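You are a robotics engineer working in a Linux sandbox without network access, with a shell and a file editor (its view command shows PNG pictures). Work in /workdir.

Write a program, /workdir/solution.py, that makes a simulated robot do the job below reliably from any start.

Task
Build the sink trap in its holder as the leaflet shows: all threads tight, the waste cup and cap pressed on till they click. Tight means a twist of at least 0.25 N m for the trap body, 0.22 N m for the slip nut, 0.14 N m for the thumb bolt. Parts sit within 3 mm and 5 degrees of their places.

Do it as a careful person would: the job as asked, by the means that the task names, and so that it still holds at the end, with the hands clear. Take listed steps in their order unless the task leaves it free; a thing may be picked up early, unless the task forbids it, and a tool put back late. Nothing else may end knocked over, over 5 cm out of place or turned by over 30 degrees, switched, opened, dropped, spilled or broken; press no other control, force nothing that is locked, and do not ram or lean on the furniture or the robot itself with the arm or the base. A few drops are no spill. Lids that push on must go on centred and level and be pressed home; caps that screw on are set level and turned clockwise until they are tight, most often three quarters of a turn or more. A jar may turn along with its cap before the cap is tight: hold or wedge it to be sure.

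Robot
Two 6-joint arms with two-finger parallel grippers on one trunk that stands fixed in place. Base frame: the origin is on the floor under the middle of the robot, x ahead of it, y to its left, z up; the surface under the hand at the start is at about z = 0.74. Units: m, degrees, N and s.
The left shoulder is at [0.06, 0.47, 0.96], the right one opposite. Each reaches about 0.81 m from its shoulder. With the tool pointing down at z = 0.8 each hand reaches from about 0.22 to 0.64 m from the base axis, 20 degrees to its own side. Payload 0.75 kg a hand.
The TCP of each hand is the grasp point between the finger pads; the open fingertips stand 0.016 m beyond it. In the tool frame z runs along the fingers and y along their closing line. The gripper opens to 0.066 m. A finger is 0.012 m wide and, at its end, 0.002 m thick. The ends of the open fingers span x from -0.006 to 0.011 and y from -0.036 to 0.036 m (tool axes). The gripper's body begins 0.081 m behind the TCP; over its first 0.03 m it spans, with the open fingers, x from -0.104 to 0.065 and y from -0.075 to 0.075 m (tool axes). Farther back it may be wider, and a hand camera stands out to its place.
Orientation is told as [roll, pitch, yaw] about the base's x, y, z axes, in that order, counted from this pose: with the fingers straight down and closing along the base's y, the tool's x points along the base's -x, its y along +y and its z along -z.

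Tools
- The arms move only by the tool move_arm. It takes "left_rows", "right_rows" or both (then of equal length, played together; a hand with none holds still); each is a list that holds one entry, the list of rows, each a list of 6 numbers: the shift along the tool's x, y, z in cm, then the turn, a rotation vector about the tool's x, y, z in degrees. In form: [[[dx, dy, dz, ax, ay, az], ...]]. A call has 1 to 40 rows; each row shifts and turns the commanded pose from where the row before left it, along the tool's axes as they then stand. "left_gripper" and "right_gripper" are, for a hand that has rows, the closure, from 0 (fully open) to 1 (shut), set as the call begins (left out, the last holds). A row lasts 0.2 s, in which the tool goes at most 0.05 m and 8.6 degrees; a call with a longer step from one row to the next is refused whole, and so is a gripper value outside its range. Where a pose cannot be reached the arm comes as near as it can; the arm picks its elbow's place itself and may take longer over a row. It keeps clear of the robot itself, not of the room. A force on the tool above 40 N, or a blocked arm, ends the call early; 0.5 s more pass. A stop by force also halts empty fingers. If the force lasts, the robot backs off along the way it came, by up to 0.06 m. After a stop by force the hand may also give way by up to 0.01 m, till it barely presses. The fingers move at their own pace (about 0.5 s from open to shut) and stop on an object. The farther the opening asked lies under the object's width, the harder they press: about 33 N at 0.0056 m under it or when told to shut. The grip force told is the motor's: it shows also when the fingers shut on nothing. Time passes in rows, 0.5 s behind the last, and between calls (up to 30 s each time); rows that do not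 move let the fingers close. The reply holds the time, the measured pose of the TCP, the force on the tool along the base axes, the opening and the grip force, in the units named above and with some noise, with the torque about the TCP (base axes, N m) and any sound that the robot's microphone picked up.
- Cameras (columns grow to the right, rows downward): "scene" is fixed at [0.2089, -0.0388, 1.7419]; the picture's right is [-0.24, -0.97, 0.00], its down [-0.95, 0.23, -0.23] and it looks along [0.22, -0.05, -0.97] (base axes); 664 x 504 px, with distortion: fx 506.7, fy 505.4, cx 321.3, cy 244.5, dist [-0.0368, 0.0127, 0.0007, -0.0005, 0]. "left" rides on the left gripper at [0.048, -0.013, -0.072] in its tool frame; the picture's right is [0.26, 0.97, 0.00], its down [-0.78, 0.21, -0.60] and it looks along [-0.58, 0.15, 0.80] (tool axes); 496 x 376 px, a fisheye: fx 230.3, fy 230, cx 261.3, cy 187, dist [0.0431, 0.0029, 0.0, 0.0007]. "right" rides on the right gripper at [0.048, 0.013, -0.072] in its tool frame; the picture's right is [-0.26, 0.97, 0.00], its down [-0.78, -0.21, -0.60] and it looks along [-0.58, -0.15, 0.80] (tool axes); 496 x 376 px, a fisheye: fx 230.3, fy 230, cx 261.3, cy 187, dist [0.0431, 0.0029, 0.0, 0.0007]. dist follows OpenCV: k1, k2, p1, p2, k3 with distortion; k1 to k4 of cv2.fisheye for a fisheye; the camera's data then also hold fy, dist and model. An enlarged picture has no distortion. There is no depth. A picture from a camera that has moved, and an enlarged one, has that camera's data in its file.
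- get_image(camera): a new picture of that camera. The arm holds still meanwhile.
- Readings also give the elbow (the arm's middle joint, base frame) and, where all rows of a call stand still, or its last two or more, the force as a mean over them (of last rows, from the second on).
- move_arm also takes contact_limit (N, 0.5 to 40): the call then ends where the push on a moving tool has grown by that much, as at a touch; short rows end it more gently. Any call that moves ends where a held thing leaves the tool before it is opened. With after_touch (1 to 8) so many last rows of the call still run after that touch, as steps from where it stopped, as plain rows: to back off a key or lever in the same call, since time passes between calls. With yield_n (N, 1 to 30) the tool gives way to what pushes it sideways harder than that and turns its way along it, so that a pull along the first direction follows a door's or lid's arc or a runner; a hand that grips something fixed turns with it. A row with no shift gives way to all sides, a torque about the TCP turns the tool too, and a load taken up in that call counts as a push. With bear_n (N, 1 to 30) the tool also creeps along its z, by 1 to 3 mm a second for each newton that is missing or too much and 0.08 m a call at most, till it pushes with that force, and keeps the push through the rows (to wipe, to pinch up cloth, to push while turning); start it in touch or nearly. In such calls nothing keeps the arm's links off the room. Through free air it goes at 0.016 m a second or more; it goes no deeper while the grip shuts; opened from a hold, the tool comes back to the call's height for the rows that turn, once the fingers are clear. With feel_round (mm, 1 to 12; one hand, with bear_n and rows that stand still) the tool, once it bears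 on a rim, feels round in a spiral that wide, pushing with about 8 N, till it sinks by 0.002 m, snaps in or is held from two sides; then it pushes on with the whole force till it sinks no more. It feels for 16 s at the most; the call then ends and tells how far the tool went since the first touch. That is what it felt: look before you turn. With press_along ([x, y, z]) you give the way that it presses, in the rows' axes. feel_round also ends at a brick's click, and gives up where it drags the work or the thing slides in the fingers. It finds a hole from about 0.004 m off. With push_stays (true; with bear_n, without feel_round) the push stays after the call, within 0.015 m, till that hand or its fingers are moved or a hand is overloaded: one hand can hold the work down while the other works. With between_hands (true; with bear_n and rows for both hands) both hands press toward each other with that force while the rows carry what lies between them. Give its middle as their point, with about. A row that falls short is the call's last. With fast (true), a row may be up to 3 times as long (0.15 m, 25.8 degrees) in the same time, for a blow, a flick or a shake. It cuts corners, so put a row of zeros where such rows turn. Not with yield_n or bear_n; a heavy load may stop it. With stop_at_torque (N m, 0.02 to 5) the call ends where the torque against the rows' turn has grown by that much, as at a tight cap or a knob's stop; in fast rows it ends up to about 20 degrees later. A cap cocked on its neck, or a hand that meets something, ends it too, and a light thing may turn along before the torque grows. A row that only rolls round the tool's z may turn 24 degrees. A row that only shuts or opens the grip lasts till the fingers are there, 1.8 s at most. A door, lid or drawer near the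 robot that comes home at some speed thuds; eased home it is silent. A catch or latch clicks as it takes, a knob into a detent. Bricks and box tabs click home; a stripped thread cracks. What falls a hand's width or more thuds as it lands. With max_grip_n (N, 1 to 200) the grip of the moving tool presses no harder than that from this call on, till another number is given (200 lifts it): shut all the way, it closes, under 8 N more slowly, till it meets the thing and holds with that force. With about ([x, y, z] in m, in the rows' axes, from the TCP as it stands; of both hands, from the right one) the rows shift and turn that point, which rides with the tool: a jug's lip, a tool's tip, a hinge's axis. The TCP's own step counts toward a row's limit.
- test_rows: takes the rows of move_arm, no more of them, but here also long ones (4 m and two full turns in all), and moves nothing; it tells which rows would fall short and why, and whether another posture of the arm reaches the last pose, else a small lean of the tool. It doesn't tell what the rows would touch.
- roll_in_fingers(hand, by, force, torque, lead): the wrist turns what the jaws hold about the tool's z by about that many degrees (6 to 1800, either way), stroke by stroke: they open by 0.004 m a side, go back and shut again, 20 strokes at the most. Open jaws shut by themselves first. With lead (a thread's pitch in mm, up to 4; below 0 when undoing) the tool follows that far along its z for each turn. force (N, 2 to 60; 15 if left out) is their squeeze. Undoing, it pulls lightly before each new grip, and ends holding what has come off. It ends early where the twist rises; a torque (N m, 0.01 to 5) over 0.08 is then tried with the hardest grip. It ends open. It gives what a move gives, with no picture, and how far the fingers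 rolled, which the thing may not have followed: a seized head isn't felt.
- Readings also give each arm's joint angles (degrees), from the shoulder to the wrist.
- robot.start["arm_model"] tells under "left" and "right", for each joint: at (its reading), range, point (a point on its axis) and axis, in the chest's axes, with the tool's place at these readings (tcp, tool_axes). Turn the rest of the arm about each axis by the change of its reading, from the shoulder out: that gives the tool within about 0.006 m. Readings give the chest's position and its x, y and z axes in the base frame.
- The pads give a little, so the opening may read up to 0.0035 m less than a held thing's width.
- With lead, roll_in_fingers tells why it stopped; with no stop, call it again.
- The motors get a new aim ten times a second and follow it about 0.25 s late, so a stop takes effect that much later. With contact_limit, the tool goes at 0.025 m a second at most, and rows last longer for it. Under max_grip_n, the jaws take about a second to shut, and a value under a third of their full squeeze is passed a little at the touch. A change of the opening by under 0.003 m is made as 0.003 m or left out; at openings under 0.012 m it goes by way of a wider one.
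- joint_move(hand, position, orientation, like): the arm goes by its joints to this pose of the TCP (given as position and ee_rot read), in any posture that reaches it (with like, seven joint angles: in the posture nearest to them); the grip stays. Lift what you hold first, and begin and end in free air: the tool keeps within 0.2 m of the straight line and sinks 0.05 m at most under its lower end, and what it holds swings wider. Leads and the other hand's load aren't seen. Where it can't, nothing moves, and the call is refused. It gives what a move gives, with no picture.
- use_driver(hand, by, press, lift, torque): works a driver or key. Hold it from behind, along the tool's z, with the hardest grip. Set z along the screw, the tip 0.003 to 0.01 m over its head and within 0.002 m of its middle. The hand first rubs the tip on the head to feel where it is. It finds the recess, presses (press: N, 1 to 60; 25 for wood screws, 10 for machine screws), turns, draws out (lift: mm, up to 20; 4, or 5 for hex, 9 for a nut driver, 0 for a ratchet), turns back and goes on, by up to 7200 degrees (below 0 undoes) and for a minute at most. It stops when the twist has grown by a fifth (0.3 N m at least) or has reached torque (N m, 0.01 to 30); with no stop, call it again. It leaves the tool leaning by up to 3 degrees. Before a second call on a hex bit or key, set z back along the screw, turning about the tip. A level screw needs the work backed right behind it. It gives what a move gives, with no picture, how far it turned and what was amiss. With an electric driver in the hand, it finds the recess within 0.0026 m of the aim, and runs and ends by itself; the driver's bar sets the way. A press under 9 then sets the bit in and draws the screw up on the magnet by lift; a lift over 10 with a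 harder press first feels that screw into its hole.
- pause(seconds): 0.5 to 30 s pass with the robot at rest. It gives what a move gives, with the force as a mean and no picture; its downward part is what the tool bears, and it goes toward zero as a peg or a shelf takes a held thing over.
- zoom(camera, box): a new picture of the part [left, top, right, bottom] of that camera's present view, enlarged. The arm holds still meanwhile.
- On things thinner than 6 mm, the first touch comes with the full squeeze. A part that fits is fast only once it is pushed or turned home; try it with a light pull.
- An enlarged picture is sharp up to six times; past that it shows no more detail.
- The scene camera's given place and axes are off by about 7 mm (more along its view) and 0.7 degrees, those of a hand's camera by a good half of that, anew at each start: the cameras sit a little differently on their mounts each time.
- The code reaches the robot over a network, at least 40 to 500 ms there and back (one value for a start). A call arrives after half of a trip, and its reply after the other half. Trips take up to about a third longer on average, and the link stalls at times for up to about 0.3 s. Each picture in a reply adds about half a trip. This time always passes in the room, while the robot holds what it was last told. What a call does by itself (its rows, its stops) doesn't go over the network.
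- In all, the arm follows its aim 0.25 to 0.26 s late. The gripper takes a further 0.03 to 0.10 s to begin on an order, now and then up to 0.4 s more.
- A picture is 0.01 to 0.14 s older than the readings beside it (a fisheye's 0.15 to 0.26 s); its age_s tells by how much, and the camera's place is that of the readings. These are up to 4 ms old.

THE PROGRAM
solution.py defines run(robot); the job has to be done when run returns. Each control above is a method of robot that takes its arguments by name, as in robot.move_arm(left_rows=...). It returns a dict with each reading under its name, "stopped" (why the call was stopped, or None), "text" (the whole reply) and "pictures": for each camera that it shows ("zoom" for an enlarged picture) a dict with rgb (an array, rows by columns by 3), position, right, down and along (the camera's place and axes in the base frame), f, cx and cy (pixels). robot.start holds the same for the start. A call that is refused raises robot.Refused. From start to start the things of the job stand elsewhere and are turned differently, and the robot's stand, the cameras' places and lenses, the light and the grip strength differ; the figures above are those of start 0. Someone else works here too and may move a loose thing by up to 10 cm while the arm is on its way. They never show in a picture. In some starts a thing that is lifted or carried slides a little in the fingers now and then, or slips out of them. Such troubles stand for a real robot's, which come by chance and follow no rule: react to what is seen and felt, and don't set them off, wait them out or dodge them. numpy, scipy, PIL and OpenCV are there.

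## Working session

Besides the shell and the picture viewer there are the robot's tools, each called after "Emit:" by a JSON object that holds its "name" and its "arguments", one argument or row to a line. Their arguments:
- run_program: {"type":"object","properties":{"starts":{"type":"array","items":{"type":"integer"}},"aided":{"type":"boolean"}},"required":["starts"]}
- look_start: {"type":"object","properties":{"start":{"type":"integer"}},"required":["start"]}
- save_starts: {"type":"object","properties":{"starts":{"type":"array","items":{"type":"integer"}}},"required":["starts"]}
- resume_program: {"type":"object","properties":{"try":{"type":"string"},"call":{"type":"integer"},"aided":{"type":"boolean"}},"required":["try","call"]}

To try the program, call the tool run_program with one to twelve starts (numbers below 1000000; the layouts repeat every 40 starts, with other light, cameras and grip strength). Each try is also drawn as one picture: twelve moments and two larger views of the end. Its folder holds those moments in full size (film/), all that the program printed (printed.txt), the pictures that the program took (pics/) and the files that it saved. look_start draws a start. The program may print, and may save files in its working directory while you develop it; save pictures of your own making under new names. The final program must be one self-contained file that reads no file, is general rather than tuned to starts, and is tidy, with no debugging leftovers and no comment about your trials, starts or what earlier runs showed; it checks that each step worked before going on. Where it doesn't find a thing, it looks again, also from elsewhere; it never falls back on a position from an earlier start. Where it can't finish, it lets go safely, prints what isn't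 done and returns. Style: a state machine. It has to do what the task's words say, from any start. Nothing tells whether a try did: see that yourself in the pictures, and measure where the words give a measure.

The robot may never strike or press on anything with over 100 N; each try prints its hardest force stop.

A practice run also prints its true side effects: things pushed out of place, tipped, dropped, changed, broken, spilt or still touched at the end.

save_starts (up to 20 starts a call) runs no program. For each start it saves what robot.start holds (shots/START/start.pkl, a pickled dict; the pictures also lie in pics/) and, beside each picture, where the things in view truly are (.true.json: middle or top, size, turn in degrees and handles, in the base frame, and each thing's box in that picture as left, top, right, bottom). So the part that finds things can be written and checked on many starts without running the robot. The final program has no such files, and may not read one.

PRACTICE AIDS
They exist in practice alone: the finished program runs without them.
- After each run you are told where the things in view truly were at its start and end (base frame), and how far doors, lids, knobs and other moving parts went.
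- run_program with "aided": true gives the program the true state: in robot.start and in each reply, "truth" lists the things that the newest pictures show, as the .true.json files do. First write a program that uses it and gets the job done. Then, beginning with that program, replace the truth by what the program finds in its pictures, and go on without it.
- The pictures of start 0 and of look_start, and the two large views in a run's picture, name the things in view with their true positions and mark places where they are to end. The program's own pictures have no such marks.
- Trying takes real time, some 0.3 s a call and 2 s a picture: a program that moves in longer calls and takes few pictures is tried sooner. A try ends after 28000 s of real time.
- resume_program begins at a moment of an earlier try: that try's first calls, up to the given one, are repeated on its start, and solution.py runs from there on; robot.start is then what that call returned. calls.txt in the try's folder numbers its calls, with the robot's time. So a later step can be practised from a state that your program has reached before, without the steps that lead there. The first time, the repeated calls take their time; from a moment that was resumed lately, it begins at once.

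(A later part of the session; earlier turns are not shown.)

```bash
cd /workdir; cat src/d_arm.py src/e_parts.py
```

```text
# -------------------------------------------------------------------------------------------- arms

FULL_OPENING = 0.066
JOINT_STIFFNESS = np.array([145, 190, 270, 30, 130, 15])  # N m per radian of lag behind the aim
# Each joint lags behind its aim by: a bias, a share of its gravity torque, and friction the way it moves.
LAG_GUESS = DEG * np.array([(0, 0, 0.14), (-0.4, -0.125, 1.02), (-0.15, 0, 0.38),
                            (-0.05, -0.3, 0.17), (-0.1, -0.1, 0.14), (0, 0, 0.12)])
LAG_DOUBT = DEG * np.array([(0.15, 0, 0.02), (0.3, 0.03, 0.05), (0.2, 0.03, 0.04),
                            (0.2, 0.3, 0.03), (0.2, 0.2, 0.03), (0.2, 0, 0.03)])
LAG_NOISE = DEG * np.array([0.08, 0.13, 0.2, 0.25, 0.15, 0.3])
# The hand is off from its readings by: joint offsets, a twist of the whole scene, and a local rest.
SCENE_PIVOT = np.array([0.5, -0.05, BOARD_TOP])
OFFSET_DOUBT = np.r_[DEG * np.array([1, 1.5, 2, 3, 2.5, 2.5]), DEG * np.array([0.1, 0.1, 0.6]),
                     MM * np.array([10, 10, 2]), [0.4 * DEG] * 3, [1.5 * MM] * 3]
HAND_BOX = (70, 0, 450, 260)
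FINGER_BOX = (130, 80, 390, 300)


class Link:
    """The calls to the robot, with its newest readings and the sounds that it reported."""

    def __init__(self, robot):
        self.robot, self.readings, self.sounds = robot, robot.start, []

    def call(self, control, **arguments):
        try:
            reply = getattr(self.robot, control)(**arguments)
        except self.robot.Refused as refusal:
            raise Setback(f"{control} was refused: {refusal}") from None
        if "left_position" in reply:
            self.readings = reply
        self.sounds += [line for line in reply["text"].splitlines() if line.startswith("heard")]
        return reply

    def zoom(self, camera, box):
        return View.of(self.call("zoom", camera=camera, box=[float(edge) for edge in box])["pictures"]["zoom"])


class Arm:
    """One soft arm. It learns how far its joints lag, and from pictures where its hand truly is."""

    def __init__(self, link, side):
        self.link, self.side = link, side
        self.aim = self.joints
        self.lag_model = LAG_GUESS.copy()
        self.lag_spread = np.array([np.diag(doubt ** 2) for doubt in LAG_DOUBT])
        self.offsets = np.zeros(18)
        self.offset_spread = np.diag(OFFSET_DOUBT ** 2)
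        self.last_seen_at = self.joints
        self.mount = inverse(self.told_pose) @ View.of(link.robot.start["pictures"][side]).pose
        self.calibrated = self.has_bearings = False
        self.load = None  # the Thing in the hand, with its pose in the tool frame

    # What the readings say

    def reading(self, name):
        return self.link.readings[f"{self.side}_{name}"]

    @property
    def width(self):
        return self.reading("width")

    @property
    def told_pose(self):
        roll, pitch, yaw = np.radians(self.reading("ee_rot"))
        return shift(*self.reading("position")) @ rz(yaw) @ ry(pitch) @ rx(roll) @ POINTING_DOWN

    @property
    def joints(self):
        """The joint readings, with the digits that rounding took restored from the told pose."""
        coarse = np.radians(np.delete(self.reading("joint angles"), 2)) * JOINT_SIGNS[self.side]
        rest = np.nan_to_num(wrap(backward(self.side, self.told_pose) - coarse))
        return coarse + np.clip(rest, -0.06 * DEG, 0.06 * DEG)

    @property
    def twist_felt(self):
        """The torque on the hand about the upright through its pad."""
        arm = self.told_pose[:3, :3] @ PAD
        return (self.reading("ft_torque") - np.cross(arm, self.reading("ft_force")))[2]

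    # Where the hand truly is

    def corrections(self):
        """The joint offsets, the turn and the shift that the true tool has beyond them."""
        joints, scene, local = self.offsets.reshape(3, 6)
        return joints, twisted(np.eye(4), scene, SCENE_PIVOT), twisted(np.eye(4), local * (1, 1, 1, 0, 0, 0)), local[3:]

    def tool_at(self, readings):
        """The tool's true poses at these joint readings."""
        joints, scene, turn, move = self.corrections()
        poses = forward(self.side, readings + joints)
        poses[..., :3, :3] = turn[:3, :3] @ poses[..., :3, :3]
        poses[..., :3, 3] += move
        return scene @ poses

    @property
    def tool(self):
        return self.tool_at(self.joints)

    @property
    def pad(self):
        return apply(self.tool, PAD)

    def solve(self, tools):
        """The joint readings at which the tool truly has these poses."""
        joints, scene, turn, move = self.corrections()
        poses = inverse(scene) @ tools
        poses[..., :3, :3] = turn[:3, :3].T @ poses[..., :3, :3]
        poses[..., :3, 3] -= move
        return backward(self.side, poses) - joints

    def camera_doubt(self):
        """How the camera's pose hangs on the offsets, whose spread grows with the way since the last look."""
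        way = abs(self.joints - self.last_seen_at)
        self.last_seen_at = self.joints
        drift = np.r_[(0.006 * way) ** 2, np.zeros(6), OFFSET_DOUBT[12:] ** 2 * min(1.0, 0.05 + way.sum() / 2)]
        self.offset_spread += np.diag(drift)
        eye = (self.tool @ self.mount)[:3, 3]
        slopes = np.c_[jacobian(self.side, self.joints + self.offsets[:6], eye),
                       lever(eye - SCENE_PIVOT), lever(eye - self.tool[:3, 3])]
        return slopes, slopes @ self.offset_spread @ slopes.T

    def correct(self, camera, spread, slopes, doubt):
        """Kalman update with the camera pose that a picture gave and the spread that it left."""
        gain = self.offset_spread @ slopes.T @ inverse(doubt)
        self.offsets += gain @ twist_between(self.tool @ self.mount, camera)
        self.offset_spread -= gain @ (doubt - spread) @ gain.T
        self.offsets[12:] += twist_between(self.tool, camera @ inverse(self.mount))

    def lose_bearings(self):
        self.offset_spread += np.diag(OFFSET_DOUBT ** 2) / 4
        self.has_bearings = False

    def calibrate(self):
        """Finds out how the camera sits on the hand, by the open fingers in its picture."""
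        mount = finger_mount(self.link.zoom(self.side, FINGER_BOX), self.mount, self.width)
        if mount is not None:
            self.mount, self.calibrated = mount, True

    def picture(self):
        view = self.link.zoom(self.side, HAND_BOX)
        view.pose = self.tool @ self.mount
        return view

    def gripper(self):
        return Thing("gripper", gripper_shape(self.width), self.tool)

    def carried(self):
        return Thing(self.load.name, self.load.shape, self.tool @ self.load.pose)

    def balls(self, joints, width, loaded=False):
        """Centres and radii of the balls that stand in for the arm at these joint readings."""
        riding = hand_balls(width)
        if loaded and self.load:
            skin = apply(self.load.pose, self.load.shape.skin[::5])
            riding = np.vstack([riding, np.c_[skin, np.zeros(len(skin))]])
        links = link_balls(self.side, joints)
        centres = np.concatenate([apply(self.tool_at(joints), riding[:, :3]), links], -2)
        return centres, np.r_[riding[:, 3], np.full(links.shape[-2], LINK_RADIUS)]

    def body(self, joints=None):
        return Thing("arm", Balls(*self.balls(self.joints if joints is None else joints, self.width)), np.eye(4))

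    # Motion

    def lag_terms(self, joints, ways):
        return np.stack(np.broadcast_arrays(1.0, gravity_torques(self.side, joints), ways), -1)

    def aim_for(self, joints, ways=0.0):
        """What to command so that the joints come to these angles, moving the given ways."""
        return joints + (self.lag_terms(joints, ways) * self.lag_model).sum(-1)

    def learn_lag(self, terms, lag, usable):
        for j in np.flatnonzero(usable):
            spread = self.lag_spread[j]
            variance = terms[j] @ spread @ terms[j] + LAG_NOISE[j] ** 2
            gain, limit = spread @ terms[j] / variance, 2 * np.sqrt(variance)
            self.lag_model[j] += gain * np.clip(lag[j] - terms[j] @ self.lag_model[j], -limit, limit)
            spread -= np.outer(gain, terms[j] @ spread)

    def jump(self, joints):
        """Goes by the robot's own joint move, after which its commanded pose is known again."""
        aim = self.aim_for(joints)
        pose = forward(self.side, aim)
        turn = pose @ POINTING_DOWN
        angles = np.arctan2(turn[2, 1], turn[2, 2]), -np.arcsin(turn[2, 0]), np.arctan2(turn[1, 0], turn[0, 0])
        self.aim = self.aim_for(self.joints)
        reply = self.link.call(
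            "joint_move", hand=self.side, position=pose[:3, 3].tolist(), orientation=np.degrees(angles).tolist(),
            like=np.insert(np.degrees(aim * JOINT_SIGNS[self.side]), 2, 0).tolist())
        if reply["stopped"]:
            self.aim = self.aim_for(self.joints)
            raise Setback(f"the {self.side} arm was stopped: {reply['stopped']}")
        self.aim = aim

    def rows_through(self, aims):
        poses = forward(self.side, np.vstack([self.aim, aims]))
        steps = inverse(poses[:-1]) @ poses[1:]
        return np.array([twist_between(np.eye(4), step) for step in steps])[:, (3, 4, 5, 0, 1, 2)] * np.repeat(
            (100, 1 / DEG), 3)

    def send(self, aims, opening=None, force=None):
        """Commands joint aims, one row each unless a step is too long. Opening and force set the grip."""
        rows = self.rows_through(aims)
        counts = np.ceil(np.maximum(norm(rows[:, :3]) / 4.6, norm(rows[:, 3:]) / 8.25) + 1e-6).astype(int)
        knots = np.vstack([self.aim, aims])
        aims = np.vstack([np.linspace(a, b, count + 1)[1:] for a, b, count in zip(knots, knots[1:], counts)])
        options = {} if opening is None else {f"{self.side}_gripper": float(np.clip(1 - opening / FULL_OPENING, 0, 1))}
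        if force is not None:
            options["max_grip_n"] = force
        for first in range(0, len(aims), 40):
            batch = aims[first:first + 40]
            options[f"{self.side}_rows"] = [self.rows_through(batch).round(5).tolist()]
            reply = self.link.call("move_arm", **options)
            self.aim = batch[-1]
            if reply["stopped"] or "out of reach" in reply["text"]:
                self.jump(self.joints)
                raise Setback(f"the {self.side} arm was stopped: {reply['stopped'] or 'out of reach'}")

    def follow(self, path, free=True, wrench=None, **grip):
        """Runs along a joint path. A free move teaches the lag; a wrench is kept up all the way."""
        start = self.joints
        steps = np.diff(path, axis=0, prepend=start[None])
        if not (np.isfinite(path).all() and path[:, 4].min() > 9 * DEG and abs(steps).max() < 45 * DEG
                and abs(path[:, (3, 5)]).max() < 173 * DEG):
            raise Setback(f"the {self.side} arm cannot follow its path")
        ways, end = np.clip(steps / (0.05 * DEG), -1, 1), path[-1]
        aims = self.aim_for(path, ways)
        if wrench is None:
            self.send([*aims, aims[-1], aims[-1], self.aim_for(end)], **grip)
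        else:
            aims += [self.give_for(joints, wrench) for joints in path]
            self.send([*aims, aims[-1]], **grip)
        self.lag_spread[:, 0, 0] += (0.01 * DEG) ** 2 + (0.003 * (end - start)) ** 2
        if free and wrench is None:
            one_way = np.cumprod(steps[::-1] * ways[-1] > 0, 0)
            moved = (((self.joints - start) * ways[-1] > 0.03 * DEG) | (abs(end - self.joints) > 0.1 * DEG)
                     | (abs((steps[::-1] * one_way).sum(0)) > DEG))
            self.learn_lag(self.lag_terms(end, ways[-1]), aims[-1] - self.joints, moved & (abs(ways[-1]) == 1))

    def give_for(self, joints, wrench):
        """How much farther to aim so that the pad exerts this torque and force."""
        return jacobian(self.side, joints, apply(forward(self.side, joints), PAD)).T @ wrench / JOINT_STIFFNESS

    def travel(self, stops, **grip):
        """Goes in straight joint lines through the stops, easing in and out."""
        stops = np.vstack([self.joints, stops])
        marks = np.r_[0, np.cumsum(abs(np.diff(stops, axis=0)).max(1) + 1e-6)]
        count = int(marks[-1] / (5 * DEG)) + 3
        along = marks[-1] * (1 - np.cos(np.pi * np.arange(1, count + 1) / count)) / 2
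        along = np.union1d(along, marks[1:-1])
        self.follow(np.array([np.interp(along, marks, angles) for angles in stops.T]).T, **grip)

    def glide(self, goal, step=8 * MM, **options):
        """Moves the tool in a straight line."""
        start = self.tool
        twist = twist_between(start, goal)
        count = int(max(norm(twist[3:]) / step, norm(twist[:3]) / (4 * DEG))) + 1
        self.follow(self.solve(np.array([twisted(start, twist * (k + 1) / count) for k in range(count)])), **options)

    def miss(self, goal):
        """How far the pad or the load's foot is off; height counts half, and a turn counts at a finger's length."""
        point = self.load.pose[:3, 3] if self.load else PAD
        offset = apply(self.tool, point) - apply(goal, point)
        return max(norm(offset * (1, 1, 0.5)), norm(twist_between(self.tool, goal)[:3]) * 0.06)

    def settle(self, goal, tolerance, tries=5, **options):
        """Repeats a move until the sticking joints have come close enough."""
        for _ in range(tries):
            if self.miss(goal) < tolerance:
                break
            self.glide(goal, **options)

    def squeeze(self, opening, force=200, rows=4):
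        self.send([self.aim] * rows, opening=opening, force=force)

    def push_down(self, force, rows=3):
        """Presses straight down with about this force and keeps pressing."""
        aim = self.aim_for(self.joints) + self.give_for(self.joints, np.r_[0, 0, 0, -force * UP])
        self.send([*np.linspace(self.aim, aim, 4)[1:], *[aim] * rows])

    def let_go(self, opening):
        """Takes the push off and opens the fingers."""
        self.send([self.aim_for(self.joints)] * 3, opening=opening, force=200)


# ------------------------------------------------------------------------------------------- parts

FROM_THE_TOP = (8, 20, 28, 36, 44, 52, 60, 68)  # angles between the fingers and the part's axis
FROM_THE_SIDE = (80, 90, 100)
FROM_THE_FOOT = (112, 124, 136, 148)


@dataclass(frozen=True)
class Grip:
    """The pad's height on the part's axis, the width that the fingers read there, and how they may come."""
    height: float
    width: float
    pitches: tuple = FROM_THE_TOP
    aside: float = 0.0

    @property
    def opening(self):
        return min((self.width + (14 if self.aside else 18)) * MM, FULL_OPENING)

    def holds(self, width):
        return abs(width - self.width * MM) < min(3.5, 0.7 * self.width) * MM

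    def tool(self, heading, pitch, flip=0.0):
        """The tool's pose in the part's frame."""
        return rz(heading) @ shift(0, self.aside * MM, self.height * MM) @ hand_pose(0.0, pitch, flip)


@dataclass(eq=False)
class Part:
    """One step of the leaflet. Heights are those of the part's foot above the board."""
    name: str
    shape: Shape
    colour: str
    joining: str  # set down, dropped over a neck, pressed or screwed
    mouth: float  # where it first meets the trap on its way down
    entry: float  # how far down it goes without force
    seat: float  # where it ends
    grips: tuple
    sides: int = 0  # in how many turns about its axis it is alike; 0 if round
    reversible: bool = False
    lying: tuple = ()  # the rolls at which it can lie on its side
    stands: bool = True
    most_tilt: float = 7.0  # that it may seem to have in the trap
    turns: float = 0.0
    tight: float = 0.0  # N m
    steadied: bool = False  # whether the other hand must keep the part below from turning along
    poke: Grip = None  # how the fingertips stand on it to press it home without holding it

    @property
    def height(self):
        return self.shape.bounds[1][2]

    def middle(self, pose):
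        return pose @ shift(z=self.height / 2)

    def sits_right(self, pose, level):
        """For its pose on the trap's axis. A thin ring may hang on its way, since the next part takes it down."""
        x, y, z = apply(pose, self.height * UP) - self.height * UP
        highest = max(level + 2.5 * MM, (self.mouth - 2) * MM if self.height < 10 * MM else 0)
        return np.hypot(x, y) < 3 * MM and tilt_of(pose) < self.most_tilt * DEG and z < highest

    def rivals(self, pose):
        """Nearby poses that a fit may have missed: spun if the part is not round, leaning if it is flat."""
        if self.sides:
            steps = np.arange(1, 7 if self.sides > 1 else 4) * 7 * DEG
            return pose @ rz(np.c_[steps, -steps].ravel())
        ways = circle(6 if self.height < 18 * MM else 0)
        return self.middle(pose) @ rz(ways) @ ry(4 * DEG) @ rz(-ways) @ shift(z=-self.height / 2)

    def alike(self, pose):
        """The poses that cannot be told from this one."""
        spun = pose @ rz(circle(self.sides or 24))
        return np.vstack([spun, spun @ shift(z=self.height) @ rx(np.pi)]) if self.reversible else spun


WALL_GRIPS = (Grip(6, 2.4, aside=26.5), Grip(6, 2.4, aside=-26.5))
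STEPS = (
    Part("sediment cup", SEDIMENT_CUP, "pale", "set", 28, 10, 10,
         (Grip(52.2, 47), Grip(30, 55, FROM_THE_SIDE + FROM_THE_FOOT)), sides=4),
    Part("lower sealing ring", SEALING_RING, "black", "drop", 66, 67, 54, WALL_GRIPS, reversible=True),
    Part("trap body", TRAP_BODY, "pale", "screw", 66, 66, 58,
         (Grip(64.2, 38.5), Grip(5, 55.5, FROM_THE_SIDE + FROM_THE_FOOT)), sides=1,
         lying=(77, -77), turns=3.01, tight=0.25),
    Part("dip tube", DIP_TUBE, "pale", "set", 126, 91, 91,
         (Grip(82, 31), Grip(47.5, 31, FROM_THE_SIDE)), reversible=True, lying=(0,)),
    Part("red washer", RED_WASHER, "red", "set", 186, 126, 126, (Grip(7.5, 39),), reversible=True),
    Part("slip nut", SLIP_NUT, "pale", "screw", 186, 125, 117,
         (Grip(12.7, 47.6), Grip(7.3, 47.6, FROM_THE_FOOT)), turns=3.05, tight=0.22),
    Part("waste cup", WASTE_CUP, "pale", "press", 186, 175, 171.5,
         (Grip(30.7, 55.3), Grip(26, 55.3, FROM_THE_SIDE + FROM_THE_FOOT)), poke=Grip(44, 46.5)),
    Part("upper sealing ring", SEALING_RING, "black", "drop", 212.5, 213.5, 209.4, WALL_GRIPS,
         reversible=True, most_tilt=1.8),
    Part("waste strainer", STRAINER, "pale", "set", 212.5, 199, 199, (Grip(17.7, 58),), most_tilt=1.8),
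    Part("thumb bolt", THUMB_BOLT, "gold", "screw", 203, 194, 189.2,
         (Grip(36.7, 18.5), Grip(26, 18.5, FROM_THE_SIDE + FROM_THE_FOOT)),
         lying=(0,), stands=False, turns=4.75, tight=0.14, steadied=True),
    Part("waste cap", WASTE_CAP, "pale", "press", 231, 224, 222, (Grip(9.2, 41),), poke=Grip(19.5, 8)),
)
PARTS = {part.name: part for part in STEPS}


class World:
    """Where the board, the holder, the parts that are in the trap and the loose ones are believed to be."""

    def __init__(self):
        self.board = Thing("board", BOARD, np.eye(4))
        self.holder = Thing("holder", HOLDER, np.eye(4))
        self.leaflet = Thing("leaflet", LEAFLET, np.eye(4))
        self.trap = []
        self.levels = {}  # the height above the board of each part in the trap
        self.loose = {}
        self.steadied = False  # whether a hand holds the trap

    def fittings(self):
        return Thing("fittings", BOARD_FITTINGS, self.board.pose)

    def obstacles(self, but=()):
        things = [Thing("stand", ROBOT_STAND, np.eye(4)), self.leaflet, self.holder, *self.trap, *self.loose.values()]
        return [thing for thing in things if thing.name not in [other.name for other in but]]

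    def top_near(self, point):
        """The height of the highest thing under a hand that is at this point."""
        skins = [apply(thing.pose, thing.shape.skin) for thing in (*self.trap, *self.loose.values())]
        return max(skin[norm((skin - point)[:, :2]) < 50 * MM, 2].max(initial=BOARD_TOP + 10 * MM)
                   for skin in skins + [point[None] - UP])

    def ground_level(self, points, inset=0.0, fittings=True):
        """The height of what lies under each point: the table, the board, the holder or the board's fittings."""
        level = np.full(len(points), TABLE_TOP)
        for thing in [self.board, self.holder] + [self.fittings()] * fittings:
            x, y, _ = apply(inverse(thing.pose), points).T
            for (x0, x1), (y0, y1), (_, top) in thing.shape.boxes:
                over = (x > x0 + inset) & (x < x1 - inset) & (y > y0 + inset) & (y < y1 - inset)
                level[over] = np.maximum(level[over], BOARD_TOP + top)
        return level

    def rested(self, part, pose, level_within=4):
        """The pose made level if it nearly is, and lowered or raised till the part touches the ground."""
        middle = part.middle(pose)[:3, 3]
        if middle[2] > BOARD_TOP + 58 * MM:
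            return pose
        lean = tilt_of(pose) - np.round(tilt_of(pose) / (np.pi / 2)) * np.pi / 2
        if abs(lean) < level_within * DEG:
            pose = twisted(pose, np.r_[unit(np.cross(pose[:3, 2], UP)) * lean, 0, 0, 0], middle)
        skin = apply(pose, part.shape.skin)
        return raised(pose, (self.ground_level(skin, 0.5 * MM, fittings=part.joining == "drop") - skin[:, 2]).max())

    def axis(self, but=None):
        """The trap's axis at the board's level, as its highest rigid part gives it, turned like the holder."""
        rigid = [thing for thing in self.trap if PARTS[thing.name].height > 10 * MM and thing is not but]
        if not rigid:
            return self.holder.pose
        top = max(rigid, key=lambda thing: self.levels[thing.name] + PARTS[thing.name].height)
        return top.pose @ shift(z=-self.levels[top.name]) @ rz(yaw_of(self.holder.pose) - yaw_of(top.pose))

    def sort_rings(self):
        """Of two loose rings, the left one is to go in first."""
        rings = [thing for thing in self.loose.values() if thing.shape is SEALING_RING]
        if len(rings) == 2:
            right, left = sorted((ring.pose for ring in rings), key=lambda pose: pose[1, 3])
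            self.loose["lower sealing ring"].pose, self.loose["upper sealing ring"].pose = left, right

    def put_in_trap(self, part, level, yaw):
        self.take_from_trap(part)
        axis = self.axis()
        self.trap.append(Thing(part.name, part.shape, axis @ shift(z=level) @ rz(yaw - yaw_of(axis))))
        self.levels[part.name] = level

    def take_from_trap(self, part):
        self.trap = [thing for thing in self.trap if thing.name != part.name]

    def in_trap(self, part):
        return next((thing for thing in self.trap if thing.name == part.name), None)

    def straighten(self):
        """Stands the trap upright on its foot, as it does when left alone."""
        if self.trap and not self.steadied:
            foot = np.clip(apply(inverse(self.holder.pose), self.trap[0].pose[:3, 3]), -1.5 * MM, 1.5 * MM)
            x, y, _ = apply(self.holder.pose, foot)
            for thing in self.trap:
                thing.pose = shift(x, y, BOARD_TOP + self.levels[thing.name]) @ rz(yaw_of(thing.pose))
```

```bash
cd /workdir; cat src/f_seeing.py src/g_looking.py
```

```text
# ------------------------------------------------------------------------------------------ seeing

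WORK_AREA = np.array([(-0.26, -0.40), (0.22, 0.42)])  # corners about the holder's place on the board
SCENE_CAMERA_DOUBT = (0.45, (4.5, 4.5, 7))


def stitched_view(link, corners, resolution=0.6 * MM):
    """Enlarged pictures from the scene camera, joined into one view that covers the corners."""
    plain = View.of(link.robot.start["pictures"]["scene"])
    along = corners.mean(0) - plain.eye
    zoom = np.clip(norm(along) / resolution / plain.focal, 1, 5.5)
    right = unit(np.cross(along, np.cross(corners[1] - corners[0], along)))
    pose = shift(*plain.eye)
    pose[:3, :3] = np.c_[right, np.cross(unit(along), right), unit(along)]
    span = View(plain.rgb, zoom * plain.focal, (0, 0), pose).pixels(corners)
    width, height = np.minimum(np.ptp(span, axis=0), 2200).astype(int)
    view = View(np.zeros((height, width, 3), np.uint8), zoom * plain.focal, -span.min(0), pose)
    wanted = cv2.convexHull(plain.pixels(corners).astype(np.float32))
    first, last = np.maximum(wanted.min((0, 1)), 0), np.minimum(wanted.max((0, 1)), plain.size)
    size = plain.size / zoom
    counts = np.ceil((last - first) / (0.92 * size)).astype(int)
    deepest = np.zeros((height, width), np.uint8)
    for index in np.ndindex(*counts):
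        corner = np.clip(first + (last - first) * (np.array(index) + 0.5) / counts - size / 2, 0, plain.size - size)
        box = corner + size * np.array([(0, 0), (1, 0), (1, 1), (0, 1)])
        if cv2.intersectConvexConvex(wanted, box.astype(np.float32))[0] > 0.02 * size.prod():
            tile = link.zoom("scene", [*box[0], *box[2]])
            warp = partial(cv2.warpPerspective, M=view.projection @ inverse(tile.projection), dsize=(width, height))
            rows, columns = (np.minimum(np.arange(n), np.arange(n)[::-1]) for n in tile.rgb.shape[:2])
            depth = warp(np.minimum(np.minimum.outer(rows, columns), 255).astype(np.uint8))
            view.rgb[depth > deepest] = warp(tile.rgb, flags=cv2.INTER_CUBIC)[depth > deepest]
            deepest = np.maximum(deepest, depth)
    return view


def blue_board(view):
    """The board's rough pose, from the largest blue patch."""
    count, labels, stats, _ = cv2.connectedComponentsWithStats(view.masks["blue"].astype(np.uint8))
    if count < 2:
        raise Setback("the blue board is not in sight")
    patch = view.on_level(np.argwhere(labels == 1 + stats[1:, cv2.CC_STAT_AREA].argmax())[:, ::-1], BOARD_TOP)
    corners = cv2.boxPoints(cv2.minAreaRect(patch[:, :2].astype(np.float32))).astype(float)
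    x, y = min(corners[1] - corners[0], corners[2] - corners[1], key=norm)
    return shift(*corners.mean(0), BOARD_TOP) @ rz(np.arctan(y / x)) @ shift(x=-np.mean(BOARD_OUTLINE[:2]) * MM)


def best_fit(fits, enough, rating=Fit.quality):
    """The best of the fits; they are made one by one until one is good enough."""
    best = None
    for fit in fits:
        if best is None or rating(fit) > rating(best):
            best = fit
        if rating(best) > enough:
            break
    return best


def fit_alone(view, things, blockers, freedoms, starts=((0, 0),), scale=1.0):
    """Fits things in a view whose camera is known: where they are, then by coarse searches from the starts."""
    def fits():
        yield Fit(view, things, blockers, freedoms).refine()
        for start in starts:
            fit = Fit(view, things, blockers, freedoms)
            fit.state[0, 3:5] = start
            fit.hunt(0, rounds=6, spacing=9, scale=scale)
            yield fit.refine()
    return best_fit(fits(), SURE_FIT)


def grid(xs, ys):
    """All pairs, those nearest to the origin first."""
    pairs = np.stack(np.meshgrid(xs, ys), -1).reshape(-1, 2)
    return pairs[np.argsort(norm(pairs), kind="stable")]


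def locate_board(view, world, anew):
    """Fits the board in a scene view, and mends the view's camera pose by it. Once found, the board stays put."""
    freedoms = [Freedom.within([world.board], view.pose, *SCENE_CAMERA_DOUBT),
                Freedom.within([world.board], world.board.pose, (0, 0, 2), (10, 10, 0))]

    def fits():
        for _ in range(4):
            fit = Fit(view, [world.board], [], freedoms)
            for k, scale in ((1, 1.0), (0, 1.2), (1, 0.2), (0, 0.4)):
                fit.hunt(k, rounds=5, spacing=20, scale=scale)
            yield fit.refine().refine()

    fit = best_fit(fits(), GOOD_FIT)
    if fit.quality() < FAIR_FIT:
        raise Setback("the board's outline is not clear")
    seen = fit.placed(world.board)
    if anew:
        world.board.pose = world.holder.pose = fit.placed(world.board, slice(1, None))
    view.pose = world.board.pose @ inverse(seen) @ view.pose


def locate_holder(view, world):
    """Fits the holder, and moves what stands in it along."""
    world.straighten()
    holder = world.holder
    fit = fit_alone(view, [holder], world.trap, [Freedom.within([holder], holder.pose, (0, 0, 2), (4, 4, 0))])
    if fit.quality() < GOOD_FIT:
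        anywhere = Freedom.within([holder, *world.trap], holder.pose, (0, 0, 25), (40, 40, 0))
        fit = best_fit([fit, fit_alone(view, [holder], world.trap, [anywhere], grid(*[range(-3, 4)] * 2), 0.6)], 1)
    if fit.quality() < FAIR_FIT:
        raise Setback("the holder is not in sight")
    motion = fit.motion(holder)
    for thing in (holder, *world.trap):
        thing.pose = motion @ thing.pose


def locate_leaflet(view, world):
    """Fits the leaflet that leans behind the board; unseen, it is taken to be right at the board's edge."""
    world.leaflet.pose = world.board.pose @ LEAFLET_PLACE
    behind = Freedom.within([world.leaflet], shift(*world.leaflet.pose[:3, 3]), (0.3, 1, 8), (25, 25, 1))
    fit = fit_alone(view, [world.leaflet], [], [behind], grid([0], range(-5, 6)), 0.7)
    world.leaflet.pose = fit.placed(world.leaflet) if fit.quality() > FAIR_FIT else shift(-0.03) @ world.leaflet.pose


def rest_turns(part, any_way):
    """The orientations in which a part is usually found, or all in which it can rest."""
    yaws = rz(circle(16))
    turns = list(yaws[:16 // part.sides] if part.sides else yaws[:1]) if part.stands or any_way else []
    if part.height < 25 * MM and (part.joining != "drop" or any_way):
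        turns += list(rz(circle(6)) @ ry(17 * DEG))
    if any_way and not part.reversible:
        turns += [turn @ rx(np.pi) for turn in turns]
    for roll in part.lying or ((0,) if any_way and part.height > 15 * MM else ()):
        for lean in (90, 110, 76) if any_way else (90,):
            turns += list(yaws[:8 if part.reversible and lean == 90 else 16] @ ry(lean * DEG) @ rz(roll * DEG))
    return grounded(part, turns)


def grounded(part, turns):
    """Poses of the part, turned in these ways, with its middle over the origin and its lowest point at 0."""
    centred = np.array(turns) @ shift(z=-part.height / 2)
    return raised(centred, -apply(centred, part.shape.skin)[..., 2].min(1))


def free_spots(view, world, part, area, blockers):
    """Points on the ground in an area where the view shows edges and the part's colour, and nothing known."""
    pixel = norm(apply(world.board.pose, np.r_[area.mean(0), 0]) - view.eye) / view.focal
    window = int(norm(np.subtract(*part.shape.bounds)) / pixel)
    busy, tinted = (cv2.blur(image.astype(np.float32), (window, window))
                    for image in (view.edge_map[0], view.masks[part.colour]))
    spots = np.mgrid[area[0, 0]:area[1, 0]:4 * pixel, area[0, 1]:area[1, 1]:4 * pixel].reshape(2, -1).T
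    spots = apply(world.board.pose, np.c_[spots, np.zeros(len(spots))])
    spots[:, 2] = world.ground_level(spots, fittings=False)
    middles = spots + UP * min(part.height / 2, 25 * MM)
    seen = view.pixels(middles)
    places = view.index(seen)
    likely = np.flatnonzero(view.shows(seen, window / 4) & (busy.take(places, mode="clip") > 1.2 / window)
                            & (tinted.take(places, mode="clip") > 0.04))
    likely = likely[~hidden(middles[likely], view.eye, blockers)]
    return spots[likely], places[likely], pixel


def scan(view, world, part, area, blockers, any_way):
    """Slides the part's outline over an area of the table; gives the likeliest poses, the best first."""
    spots, places, pixel = free_spots(view, world, part, area, blockers)
    size = max(0.16 * pixel * view.focal, 50 * MM)
    cells = np.floor((spots[:, :2] - spots[:, :2].min(0, initial=1)) / size) @ (1, 1000)
    turns, found = rest_turns(part, any_way), []
    for cell in np.unique(cells):
        members, moves = spots[cells == cell], places[cells == cell]
        middle = np.argmin(norm(members - members.mean(0)))
        for turn in turns:
            pose = shift(*members[middle]) @ turn
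            points, tangents, _ = outline(view, [Thing(part.name, part.shape, pose)], [], 8 * MM / pixel)
            edges, core = (view.index(view.pixels(p))[:, None] + (moves - moves[middle])
                           for p in (points, apply(pose, part.shape.core[::2])))
            score = view.closeness(edges, view.normals(points, tangents), 7) - 0.4 * len(points)
            score[view.masks[part.colour].take(core, mode="clip").mean(0) < 0.35] = 0
            for _ in range(2):
                best = score.argmax()
                if score[best] > 0:
                    found.append((score[best], shift(*members[best]) @ turn))
                score[(abs(members - members[best]) < 25 * MM).all(1)] = 0
    return [pose for _, pose in sorted(found, key=lambda entry: -entry[0])]


def fit_loose(view, world, part, pose, blockers):
    """Fits a loose part from a rough pose; gives evidence, quality and pose.

    A level rest is believed sooner than a leaning one, above all where there is no step to lean on.
    """
    thing, found = Thing(part.name, part.shape, pose), [(0.0, 0.0, pose)]
    for lean, starts, belief in ((8, [(0, 0)], 0.0), (6, [], 0.93), (0.7, [], 1.0)):
        thing.pose = world.rested(part, thing.pose, level_within=4 if lean > 1 else 35)
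        fit = fit_alone(view, [thing], blockers, part_freedoms(thing, lean, 2.5), starts)
        thing.pose = fit.placed(thing)
        if fit.quality() < POOR_FIT:
            break
        if lean > 1 and np.ptp(world.ground_level(apply(thing.pose, part.shape.skin))) < MM:
            belief *= 0.8
        if shows_colour(view, part, thing.pose, blockers):
            found.append((belief * fit.evidence(), fit.quality(), thing.pose))
    return max(found, key=lambda entry: entry[0])


def shows_colour(view, part, pose, blockers):
    """Whether most of the part is in sight, and has its colour there."""
    core = apply(pose, part.shape.core)
    seen = core[view.shows(view.pixels(core)) & ~hidden(core, view.eye, blockers)]
    return len(seen) > 0.4 * len(core) and view.masks[part.colour].take(view.index(view.pixels(seen))).mean() > 0.45


def part_freedoms(thing, lean, slide, rise=None):
    """A part may lean, turn, slide and rise a little (degrees and millimetres), and spin about its own axis."""
    middle = PARTS[thing.name].middle(thing.pose)
    return [Freedom.within([thing], shift(*middle[:3, 3]), (lean, lean, 7), (slide, slide, rise or 0.6 + lean / 10)),
            Freedom.within([thing], middle, (0, 0, 6), 0)]


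def find_part(view, world, part, area, blockers, any_way):
    """The quality and the pose of the best fit of a part in an area, apart from all that is known."""
    known = [*world.loose.values(), *world.trap]
    blockers = [world.leaflet, world.holder, *blockers] + [Thing(t.name, t.shape.filled, t.pose) for t in known]
    tried, best = [], (0.0, 0.0, None)
    for pose in scan(view, world, part, area, blockers, any_way):
        middle = part.middle(pose)[:3, 3]
        if sum(norm(middle - other) < 20 * MM for other in tried) < 2 + 2 * any_way:
            tried.append(middle)
            found = fit_loose(view, world, part, pose, blockers)
            if found[0] > best[0] and not overlaps(part, found[2], known):
                best = found
        if len(tried) == 8 + 6 * any_way or (len(tried) > 2 and best[1] > GOOD_FIT):
            break
    return best[1:]


def overlaps(part, pose, things):
    solids = [Thing(thing.name, thing.shape.filled, thing.pose) for thing in things]
    return np.mean(clearance(apply(pose, part.shape.core), 0, solids) < 0) > 0.15


def find_parts(view, world, parts, area, blockers=()):
    """Notes the parts that a view shows as loose. The clearest fits have the first choice of a place."""
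    for any_way, bar in ((False, SURE_FIT), (False, GOOD_FIT + 0.04), (True, FAIR_FIT + 0.1)):
        missing = [part for part in parts if part.name not in world.loose]
        found = [(*find_part(view, world, part, area, blockers, any_way), part) for part in missing]
        for quality, pose, part in sorted(found, key=lambda entry: (entry[2].shape is WASTE_CAP, -entry[0])):
            if quality > bar and not overlaps(part, pose, world.loose.values()):
                world.loose[part.name] = Thing(part.name, part.shape, pose)


def clearance(points, radii, things, enough=40 * MM):
    """For each ball (or point) the gap to the nearest of the things; wider gaps count as `enough`."""
    flat, radii = points.reshape(-1, 3), np.broadcast_to(radii, points.shape[:-1]).ravel()
    gaps = np.full(len(flat), enough)
    for thing in things:
        local, (low, high) = apply(inverse(thing.pose), flat), thing.shape.bounds
        x, y, z = np.maximum(low - local, local - high).T
        near = np.flatnonzero(np.maximum(np.maximum(x, y), z) - radii < gaps)
        gaps[near] = np.minimum(gaps[near], thing.shape.distance(local[near]) - radii[near])
    return gaps.reshape(points.shape[:-1])




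# ----------------------------------------------------------------------------- the hand's own view

def look(view, arm, other_arm, world, focus=None, doubt=()):
    """Finds the hand camera against the board and all on it, and fits the focus within its doubt.

    Gives the fit, which tells how well each thing showed.
    """
    world.straighten()
    slopes, camera_doubt = arm.camera_doubt()
    standing = [world.holder, *world.trap]
    loose = [thing for thing in world.loose.values() if thing is focus or view.shows(view.pixels(thing.pose[:3, 3]))]
    things = [world.board, *standing, *loose]
    blockers = [arm.gripper(), other_arm.gripper()] + ([arm.carried()] if arm.load else [])
    freedoms = [Freedom(things, view.eye, np.linalg.cholesky(camera_doubt)),
                Freedom.within(standing, world.holder.pose, (0, 0, 0.3), (0.5, 0.5, 0))]
    for swaying, play in ((world.trap, 0.7), (world.trap[3:], 0.2)):
        if swaying:
            freedoms.append(Freedom.within(swaying, swaying[0].pose, (0.4, 0.4, 2), (play, play, 0.3)))
    freedoms += [part_freedoms(thing, 3, 2.5)[0] for thing in loose if thing is not focus]
    if focus:
        freedoms += part_freedoms(focus, *doubt)

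    def fits():
        for scale in (1.0, 1.0, 1.6, 2.5):
            fit = Fit(view, things, blockers, freedoms)
            fit.hunt(0, scale=scale)
            if focus:
                fit.hunt(len(freedoms) - 2, rounds=5, spacing=8, scale=scale)
            yield fit.refine()

    fit = best_fit(fits(), GOOD_FIT, lambda one: (one.quality() + one.quality([focus] if focus else None)) / 2)
    if max(fit.quality(), fit.quality([thing for thing in things if thing is not focus])) < FAIR_FIT:
        if len(fit.owners) < 60 and not focus:
            return fit
        arm.lose_bearings()
        raise Setback(f"the {arm.side} hand's camera does not see what it should")
    root = freedoms[0].root
    camera = inverse(fit.motion(world.board)) @ view.pose
    arm.correct(camera, root @ fit.spread[:6, :6] @ root.T, slopes, camera_doubt)
    view.pose = arm.tool @ arm.mount
    found = [focus] if fit.quality([focus]) > FAIR_FIT else []
    for thing, pose in [(thing, fit.placed(thing, slice(1, None))) for thing in standing + found]:
        thing.pose = pose
    for thing in found:
        thing.pose = best_rival(view, thing, blockers + [other for other in standing + loose if other is not thing])
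    arm.has_bearings = True
    return fit


def best_rival(view, thing, blockers):
    """The thing's pose, or a rival of it that fits clearly better."""
    guesses = [Thing(thing.name, thing.shape, pose) for pose in (thing.pose, *PARTS[thing.name].rivals(thing.pose))]
    fits = [Fit(view, [guess], blockers, part_freedoms(guess, 1, 0.7)).refine() for guess in guesses]
    best = np.argmax([fit.evidence() - 0.5 * k - 3 * (k > 0) for k, fit in enumerate(fits)])
    return fits[best].placed(guesses[best]) if best else thing.pose


def fit_load(view, arm, world):
    """Finds how the part sits in the fingers, in which it may have slid or swung. Gives the fit's quality."""
    carried, blockers = arm.carried(), [arm.gripper(), *world.trap]
    spin = part_freedoms(carried, 0, 0)[1]

    def fits():
        for scale in (1, 2, 2, 4, 4):
            play = Freedom.within([carried], arm.tool @ shift(*PAD), (2, 4 * scale, 2), (1.5 * scale, 1, 1.5 * scale))
            fit = Fit(view, [carried], blockers, [play, spin])
            fit.hunt(0, rounds=4 + scale, spacing=7)
            yield fit.refine()

    def rating(fit):
        return fit.quality() - 0.005 * norm((fit.placed(carried) - carried.pose)[:3, 3]) / MM

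    fit = best_fit(fits(), SURE_FIT, rating)
    if fit.quality() > FAIR_FIT:
        arm.load.pose = inverse(arm.tool) @ fit.placed(carried)
    return fit.quality()
```

```bash
cd /workdir; cat src/h_planning.py
```

```text
# ---------------------------------------------------------------------------------------- planning

STAND_OFF = 62 * MM
STEEPEST = 72 * DEG  # the most that a hand leans when it picks or places
STAGING_COST = 6.0  # of putting a part down to take it anew, in units of strain
OUTLET_TO_THE_FRONT = np.pi + 11 * DEG  # how the trap body starts on its thread to end as the leaflet shows


@dataclass
class Pick:
    """How to take a part, and where to put it down first if it cannot go straight into the trap."""
    arm: Arm
    grip: Grip
    pose: np.ndarray  # of the part, among those that look alike
    tool: np.ndarray
    rest: np.ndarray
    cost: float


@dataclass
class Sweep:
    """How a hand holds a part in the trap, and over which headings it can turn it clockwise."""
    arm: Arm
    pitch: float
    flip: float
    start: float
    span: float
    cost: float


@cache
def grasps(part, grip):
    """The tool's poses in the part's frame, without those that differ only by the part's symmetry."""
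    headings = circle(24)[:24 // part.sides] if part.sides else [0.0]
    return np.array([grip.tool(heading, pitch * DEG, flip)
                     for heading, pitch, flip in product(headings, grip.pitches, (0, np.pi))])


class Planner:
    """Chooses arms, grasps and paths by what they cost in strain and in closeness to other things."""

    def __init__(self, world, arms):
        self.world, self.arms = world, arms

    def crowding(self, centres, radii, near=(), others=(), margin=5 * MM):
        """The cost of coming close to things, infinite at a touch. Fingers may come near some of them."""
        ground = self.world.ground_level(centres.reshape(-1, 3)).reshape(centres.shape[:-1])
        close = np.minimum(centres[..., 2] - radii - ground, clearance(centres, radii, near))
        apart = clearance(centres, radii, [*self.world.obstacles(but=near), *others], 4 * margin + 20 * MM)
        room = (np.minimum(apart, close + 5 * MM) / (margin + 0.4 * radii)).min(-1)
        touch = (np.minimum(apart, close) < 0.3 * radii - 0.5 * MM).any(-1)
        return np.where(touch, np.inf, 6 * np.maximum(1 - room, 0) ** 2)

    def costs(self, arm, tools, stand_offs, width, near=(), others=(), steepest=STEEPEST, margin=5 * MM):
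        """The cost of bringing the tool to each pose from its stand-off; infinite where that cannot be."""
        pitch = np.pi - tilt_of(tools)
        costs, upright = np.full(pitch.shape, np.inf), pitch < steepest
        joints, before = arm.solve(tools[upright]), arm.solve(stand_offs[upright])
        effort = strain(joints) + strain(before) / 2 + ((pitch[upright] / steepest - 0.45) / 0.36) ** 2
        usable = (effort < 20) & (abs(joints - before).max(-1) < 60 * DEG)
        effort[usable] += self.crowding(*arm.balls(joints[usable], width), near, others, margin)
        usable &= effort < 20
        effort[usable] += self.crowding(*arm.balls(before[usable], width), (), others, margin + 12 * MM) / 2
        costs[upright] = np.where(usable, effort, np.inf)
        return costs

    # Taking parts and bringing them in

    def resting_costs(self, arm, part, pose, tools, width):
        """For tool poses that hold the part where it rests outside the trap."""
        near = [Thing(part.name, part.shape, pose), *self.world.trap]
        return self.costs(arm, tools, backed(tools, STAND_OFF), width, near)

    def entering_costs(self, arm, part, held, width):
        """The part's spins on the trap's axis, and the cost of each with each way (columns) to hold it."""
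        spins = circle(4) if part.sides == 4 else circle(24) + OUTLET_TO_THE_FRONT
        tools = (self.world.axis() @ shift(z=part.entry * MM) @ rz(spins))[:, None] @ held
        near = [*self.world.trap, Thing(part.name, part.shape, shift(z=-1))]
        costs = self.costs(arm, tools, raised(tools, (part.mouth + 30 - part.entry) * MM), width, near)
        costs += 1.5 * (tools[..., 2, 0] > 0)  # a camera on the high side sees little under the part
        if part.turns:
            costs = 0.6 * costs + 0.2 * (np.roll(costs, 1, 0) + np.roll(costs, 2, 0))
        if part.sides == 1:
            costs[1:] += STAGING_COST + 3
        return spins, costs

    def rests(self, part):
        """Poses in which the part can be put down, on a few level spots with room around them."""
        spots = apply(self.world.board.pose, np.c_[grid(np.arange(-6, 3), np.arange(-12, 13)) * 0.03, np.zeros(225)])
        size = norm(np.subtract(*part.shape.bounds)) / 2
        around = np.vstack([rim(radius, 0, count=24)[0] for radius in np.linspace(0, size + 8 * MM, 6)])
        levels = self.world.ground_level((spots[:, None] + around).reshape(-1, 3)).reshape(len(spots), -1)
        spots[:, 2] = levels[:, 0]
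        others = self.world.obstacles(but=[part])
        room = np.minimum(*(clearance(spots + height * UP, 0, others, 0.1) for height in (5 * MM, 40 * MM)))
        merit = np.where((np.ptp(levels, axis=1) < MM) & (room > size + 15 * MM), room - 0.15 * abs(spots[:, 1]), -1)
        turns = list(rz(circle(4 if part.sides == 1 else 1))) if part.stands else []
        for roll in part.lying:
            turns += list(rz(circle(8)[:4 if part.reversible else 8]) @ ry(np.pi / 2) @ rz(roll * DEG))
        turns, rests = grounded(part, turns), []
        while merit.max() > -1 and len(rests) < 7 * len(turns):
            spot = spots[merit.argmax()]
            rests += list(shift(*spot) @ turns)
            merit[norm(spots - spot) < 0.13] = -1
        return rests

    def put_down(self, arm, part, rests):
        """The easiest pose, among those like the rests, in which the arm can put its load down."""
        def cheapest(rest):
            poses = part.alike(rest)
            costs = self.resting_costs(arm, part, rest, poses @ inverse(arm.load.pose), arm.width + 16 * MM)
            return costs.min(), poses[costs.argmin()]

        return min(map(cheapest, rests), key=lambda entry: entry[0], default=(np.inf, None))

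    def pick(self, part, restlessness=0.0, stagings=0):
        """The cheapest way to take a loose part and get it into the trap; restlessness varies the choice."""
        hands = list(product(self.arms, part.grips))
        ways = [(arm, grip, held) for arm, grip in hands for held in grasps(part, grip)]

        def holding(pose):
            return np.hstack([self.resting_costs(arm, part, pose, part.alike(pose)[:, None] @ grasps(part, grip),
                                                 grip.opening) for arm, grip in hands])

        pose = self.world.loose[part.name].pose
        taking = holding(pose)
        taking += restlessness * RANDOM.random(taking.shape)
        ahead = np.hstack([self.entering_costs(arm, part, grasps(part, grip), grip.width * MM)[1].min(0)
                           for arm, grip in hands])
        detour, next_rests = STAGING_COST * (1 + stagings), [None] * len(ways)
        rests = self.rests(part) if (taking + ahead).min() > detour + 1 else []
        resting = np.array([holding(rest).min(0) for rest in rests])
        for _ in range(2 if rests else 0):
            staged = detour + resting + (resting + ahead).min(1)[:, None]
            for way in np.flatnonzero(staged.min(0) < ahead):
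                ahead[way], next_rests[way] = staged[:, way].min(), rests[staged[:, way].argmin()]
        alike, way = np.unravel_index(np.argmin(taking + ahead), taking.shape)
        if not np.isfinite(taking[alike, way] + ahead[way]):
            raise Setback("no hand can take it from where it lies")
        arm, grip, held = ways[way]
        turned = part.alike(pose)[alike]
        return Pick(arm, grip, spun_like(turned, pose), turned @ held, next_rests[way], taking[alike, way] + ahead[way])

    # Turning parts

    def sweep(self, arm, part, others=()):
        """The best pitch and range of headings for turning a part that is in the trap."""
        grip, sweeps = part.grips[0], []
        headings = circle(72)
        for pitch, flip in product(np.array(FROM_THE_TOP[:6]) * DEG, (0, np.pi)):
            tools = self.world.axis() @ shift(z=part.seat * MM) @ grip.tool(headings, pitch, flip)
            costs = self.costs(arm, tools, backed(tools, STAND_OFF), grip.opening, self.world.trap, others)
            for steps in range(6, 25, 2):
                windows = np.array([np.roll(costs, step) for step in range(steps + 1)])
                total = (windows.max(0) + windows.mean(0)) / 2 + 3 * 24 / steps + 1.5 * (flip > 0)
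                sweeps.append(Sweep(arm, pitch, flip, headings[total.argmin()], steps * 5 * DEG, total.min()))
        return min(sweeps, key=lambda sweep: sweep.cost)

    def steadying(self, part):
        """For turning a part with one hand while the other holds the waste cup: sweep, helper, helper's grasp."""
        cup = PARTS["waste cup"]
        held = cup.grips[1].tool(circle(36)[:, None], np.array([52, 60, 68, 80, 90]) * DEG).reshape(-1, 4, 4)
        held = shift(z=cup.seat * MM) @ np.vstack([held, held @ shift(*PAD) @ rz(np.pi) @ shift(*-PAD)])
        tools, plans = self.world.axis() @ held, []
        for arm, helper in permutations(self.arms):
            costs = self.costs(helper, tools, backed(tools, STAND_OFF), FULL_OPENING, self.world.trap,
                               steepest=150 * DEG)
            for k in np.argsort(costs)[:12:2]:
                if np.isfinite(costs[k]):
                    sweep = self.sweep(arm, part, [helper.body(helper.solve(tools[k]))])
                    plans.append((costs[k] + sweep.cost, sweep, helper, held[k]))
        if not any(np.isfinite(plan[0]) for plan in plans):
            raise Setback("there is no room for both hands at the trap")
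        return min(plans, key=lambda plan: plan[0])[1:]

    # Getting about

    def viewpoint(self, point, distances, arms):
        """The arm and the tool pose from which a point is seen most easily."""
        aimed = shift(*point) @ hand_pose(circle(24)[:, None], np.array([8, 20, 32, 44]) * DEG)
        tools = np.vstack([backed(aimed, distance).reshape(-1, 4, 4) for distance in distances])
        costs = np.array([self.costs(arm, tools, tools, FULL_OPENING, margin=40 * MM) for arm in arms])
        costs += 8 * norm(tools[:, :3, 3] - point)
        if not np.isfinite(costs.min()):
            raise Setback("no hand can get a look at the place")
        which, best = np.unravel_index(costs.argmin(), costs.shape)
        return arms[which], tools[best]

    def way_out(self, arm):
        """Where the hand goes to get clear of the work: back along its fingers or else up; with a load, up."""
        lowest = apply(arm.carried().pose, arm.load.shape.skin)[:, 2].min() if arm.load else arm.pad[2]
        lifted = raised(arm.tool, max(self.world.top_near(arm.pad) + 30 * MM - lowest, 10 * MM))
        ways = np.array([lifted] if arm.load else [backed(arm.tool, STAND_OFF), lifted, backed(arm.tool, 30 * MM)])
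        others = [other.body() for other in self.arms if other is not arm]
        joints = arm.solve(ways)
        costs = np.minimum(strain(joints), 30) + np.where(np.isfinite(joints).all(1), 6 * np.arange(len(ways)), np.inf)
        costs += np.minimum(self.crowding(*arm.balls(np.nan_to_num(joints), arm.width), (), others), 60)
        return ways[costs.argmin()]

    def route(self, arm, goal):
        """Joint postures that lead the arm and its load clear of everything to the goal."""
        if not np.isfinite(goal).all():
            raise Setback(f"the {arm.side} arm cannot reach so far")
        others = [other.body() for other in self.arms if other is not arm]
        ends = [arm.joints, goal]
        vias = [arm.solve(raised(arm.tool_at(end), height)) for end in ends for height in (0.05, 0.12, 0.22)]
        vias += [np.r_[end[0], np.array([-20, 100, 0, 70, 0]) * DEG] for end in ends]
        stops = ends + [via for via in vias if np.isfinite(strain(via))]

        def length(first, second):
            return norm((stops[second] - stops[first]) * (1, 1, 1, 0.4, 0.4, 0.4)) + 0.1

        @cache
        def risk(first, second):
            path = np.linspace(stops[first], stops[second], 2 + int(length(first, second) / (2.5 * DEG)))[1:]
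            margin = (22 if arm.has_bearings else 45) * MM
            return self.crowding(*arm.balls(path, arm.width, loaded=True), (), others, margin).sum() / 4

        def total(measure, path):
            return sum(map(measure, path, path[1:]))

        paths = [(0, *between, 1) for count in range(4) for between in permutations(range(2, len(stops)), count)]
        least, best = np.inf, None
        for path in sorted(paths, key=partial(total, length)):
            if total(length, path) < least and total(length, path) + total(risk, path) < least:
                least, best = total(length, path) + total(risk, path), path
        if best is None:
            raise Setback(f"the {arm.side} arm finds no free way")
        return [stops[stop] for stop in best[1:]]


def parking(arm, eye):
    """The arm's resting posture beside the board, and the one that hides least from the scene camera."""
    inward = -np.sign(SHOULDERS[arm.side][1])
    postures = [backward(arm.side, shift(0.40, -0.52 * inward, 1.02) @ hand_pose(0.0, 10 * DEG))]
    postures += [np.array([waist * inward, -25, 115, 0, 90, 0]) * DEG for waist in (0, -60, 80)]
    rays = unit(np.c_[grid(np.linspace(0.26, 0.66, 9), np.linspace(-0.48, 0.36, 18)), np.full(162, BOARD_TOP)] - eye)
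    centres, radii = arm.balls(np.array(postures), FULL_OPENING)
    covered = (norm(np.cross((centres - eye)[:, :, None], rays)) < radii[:, None] + 10 * MM).any(1).sum(1)
    return postures[0], postures[np.argmin(covered + np.arange(len(postures)) * 1.5)]
```

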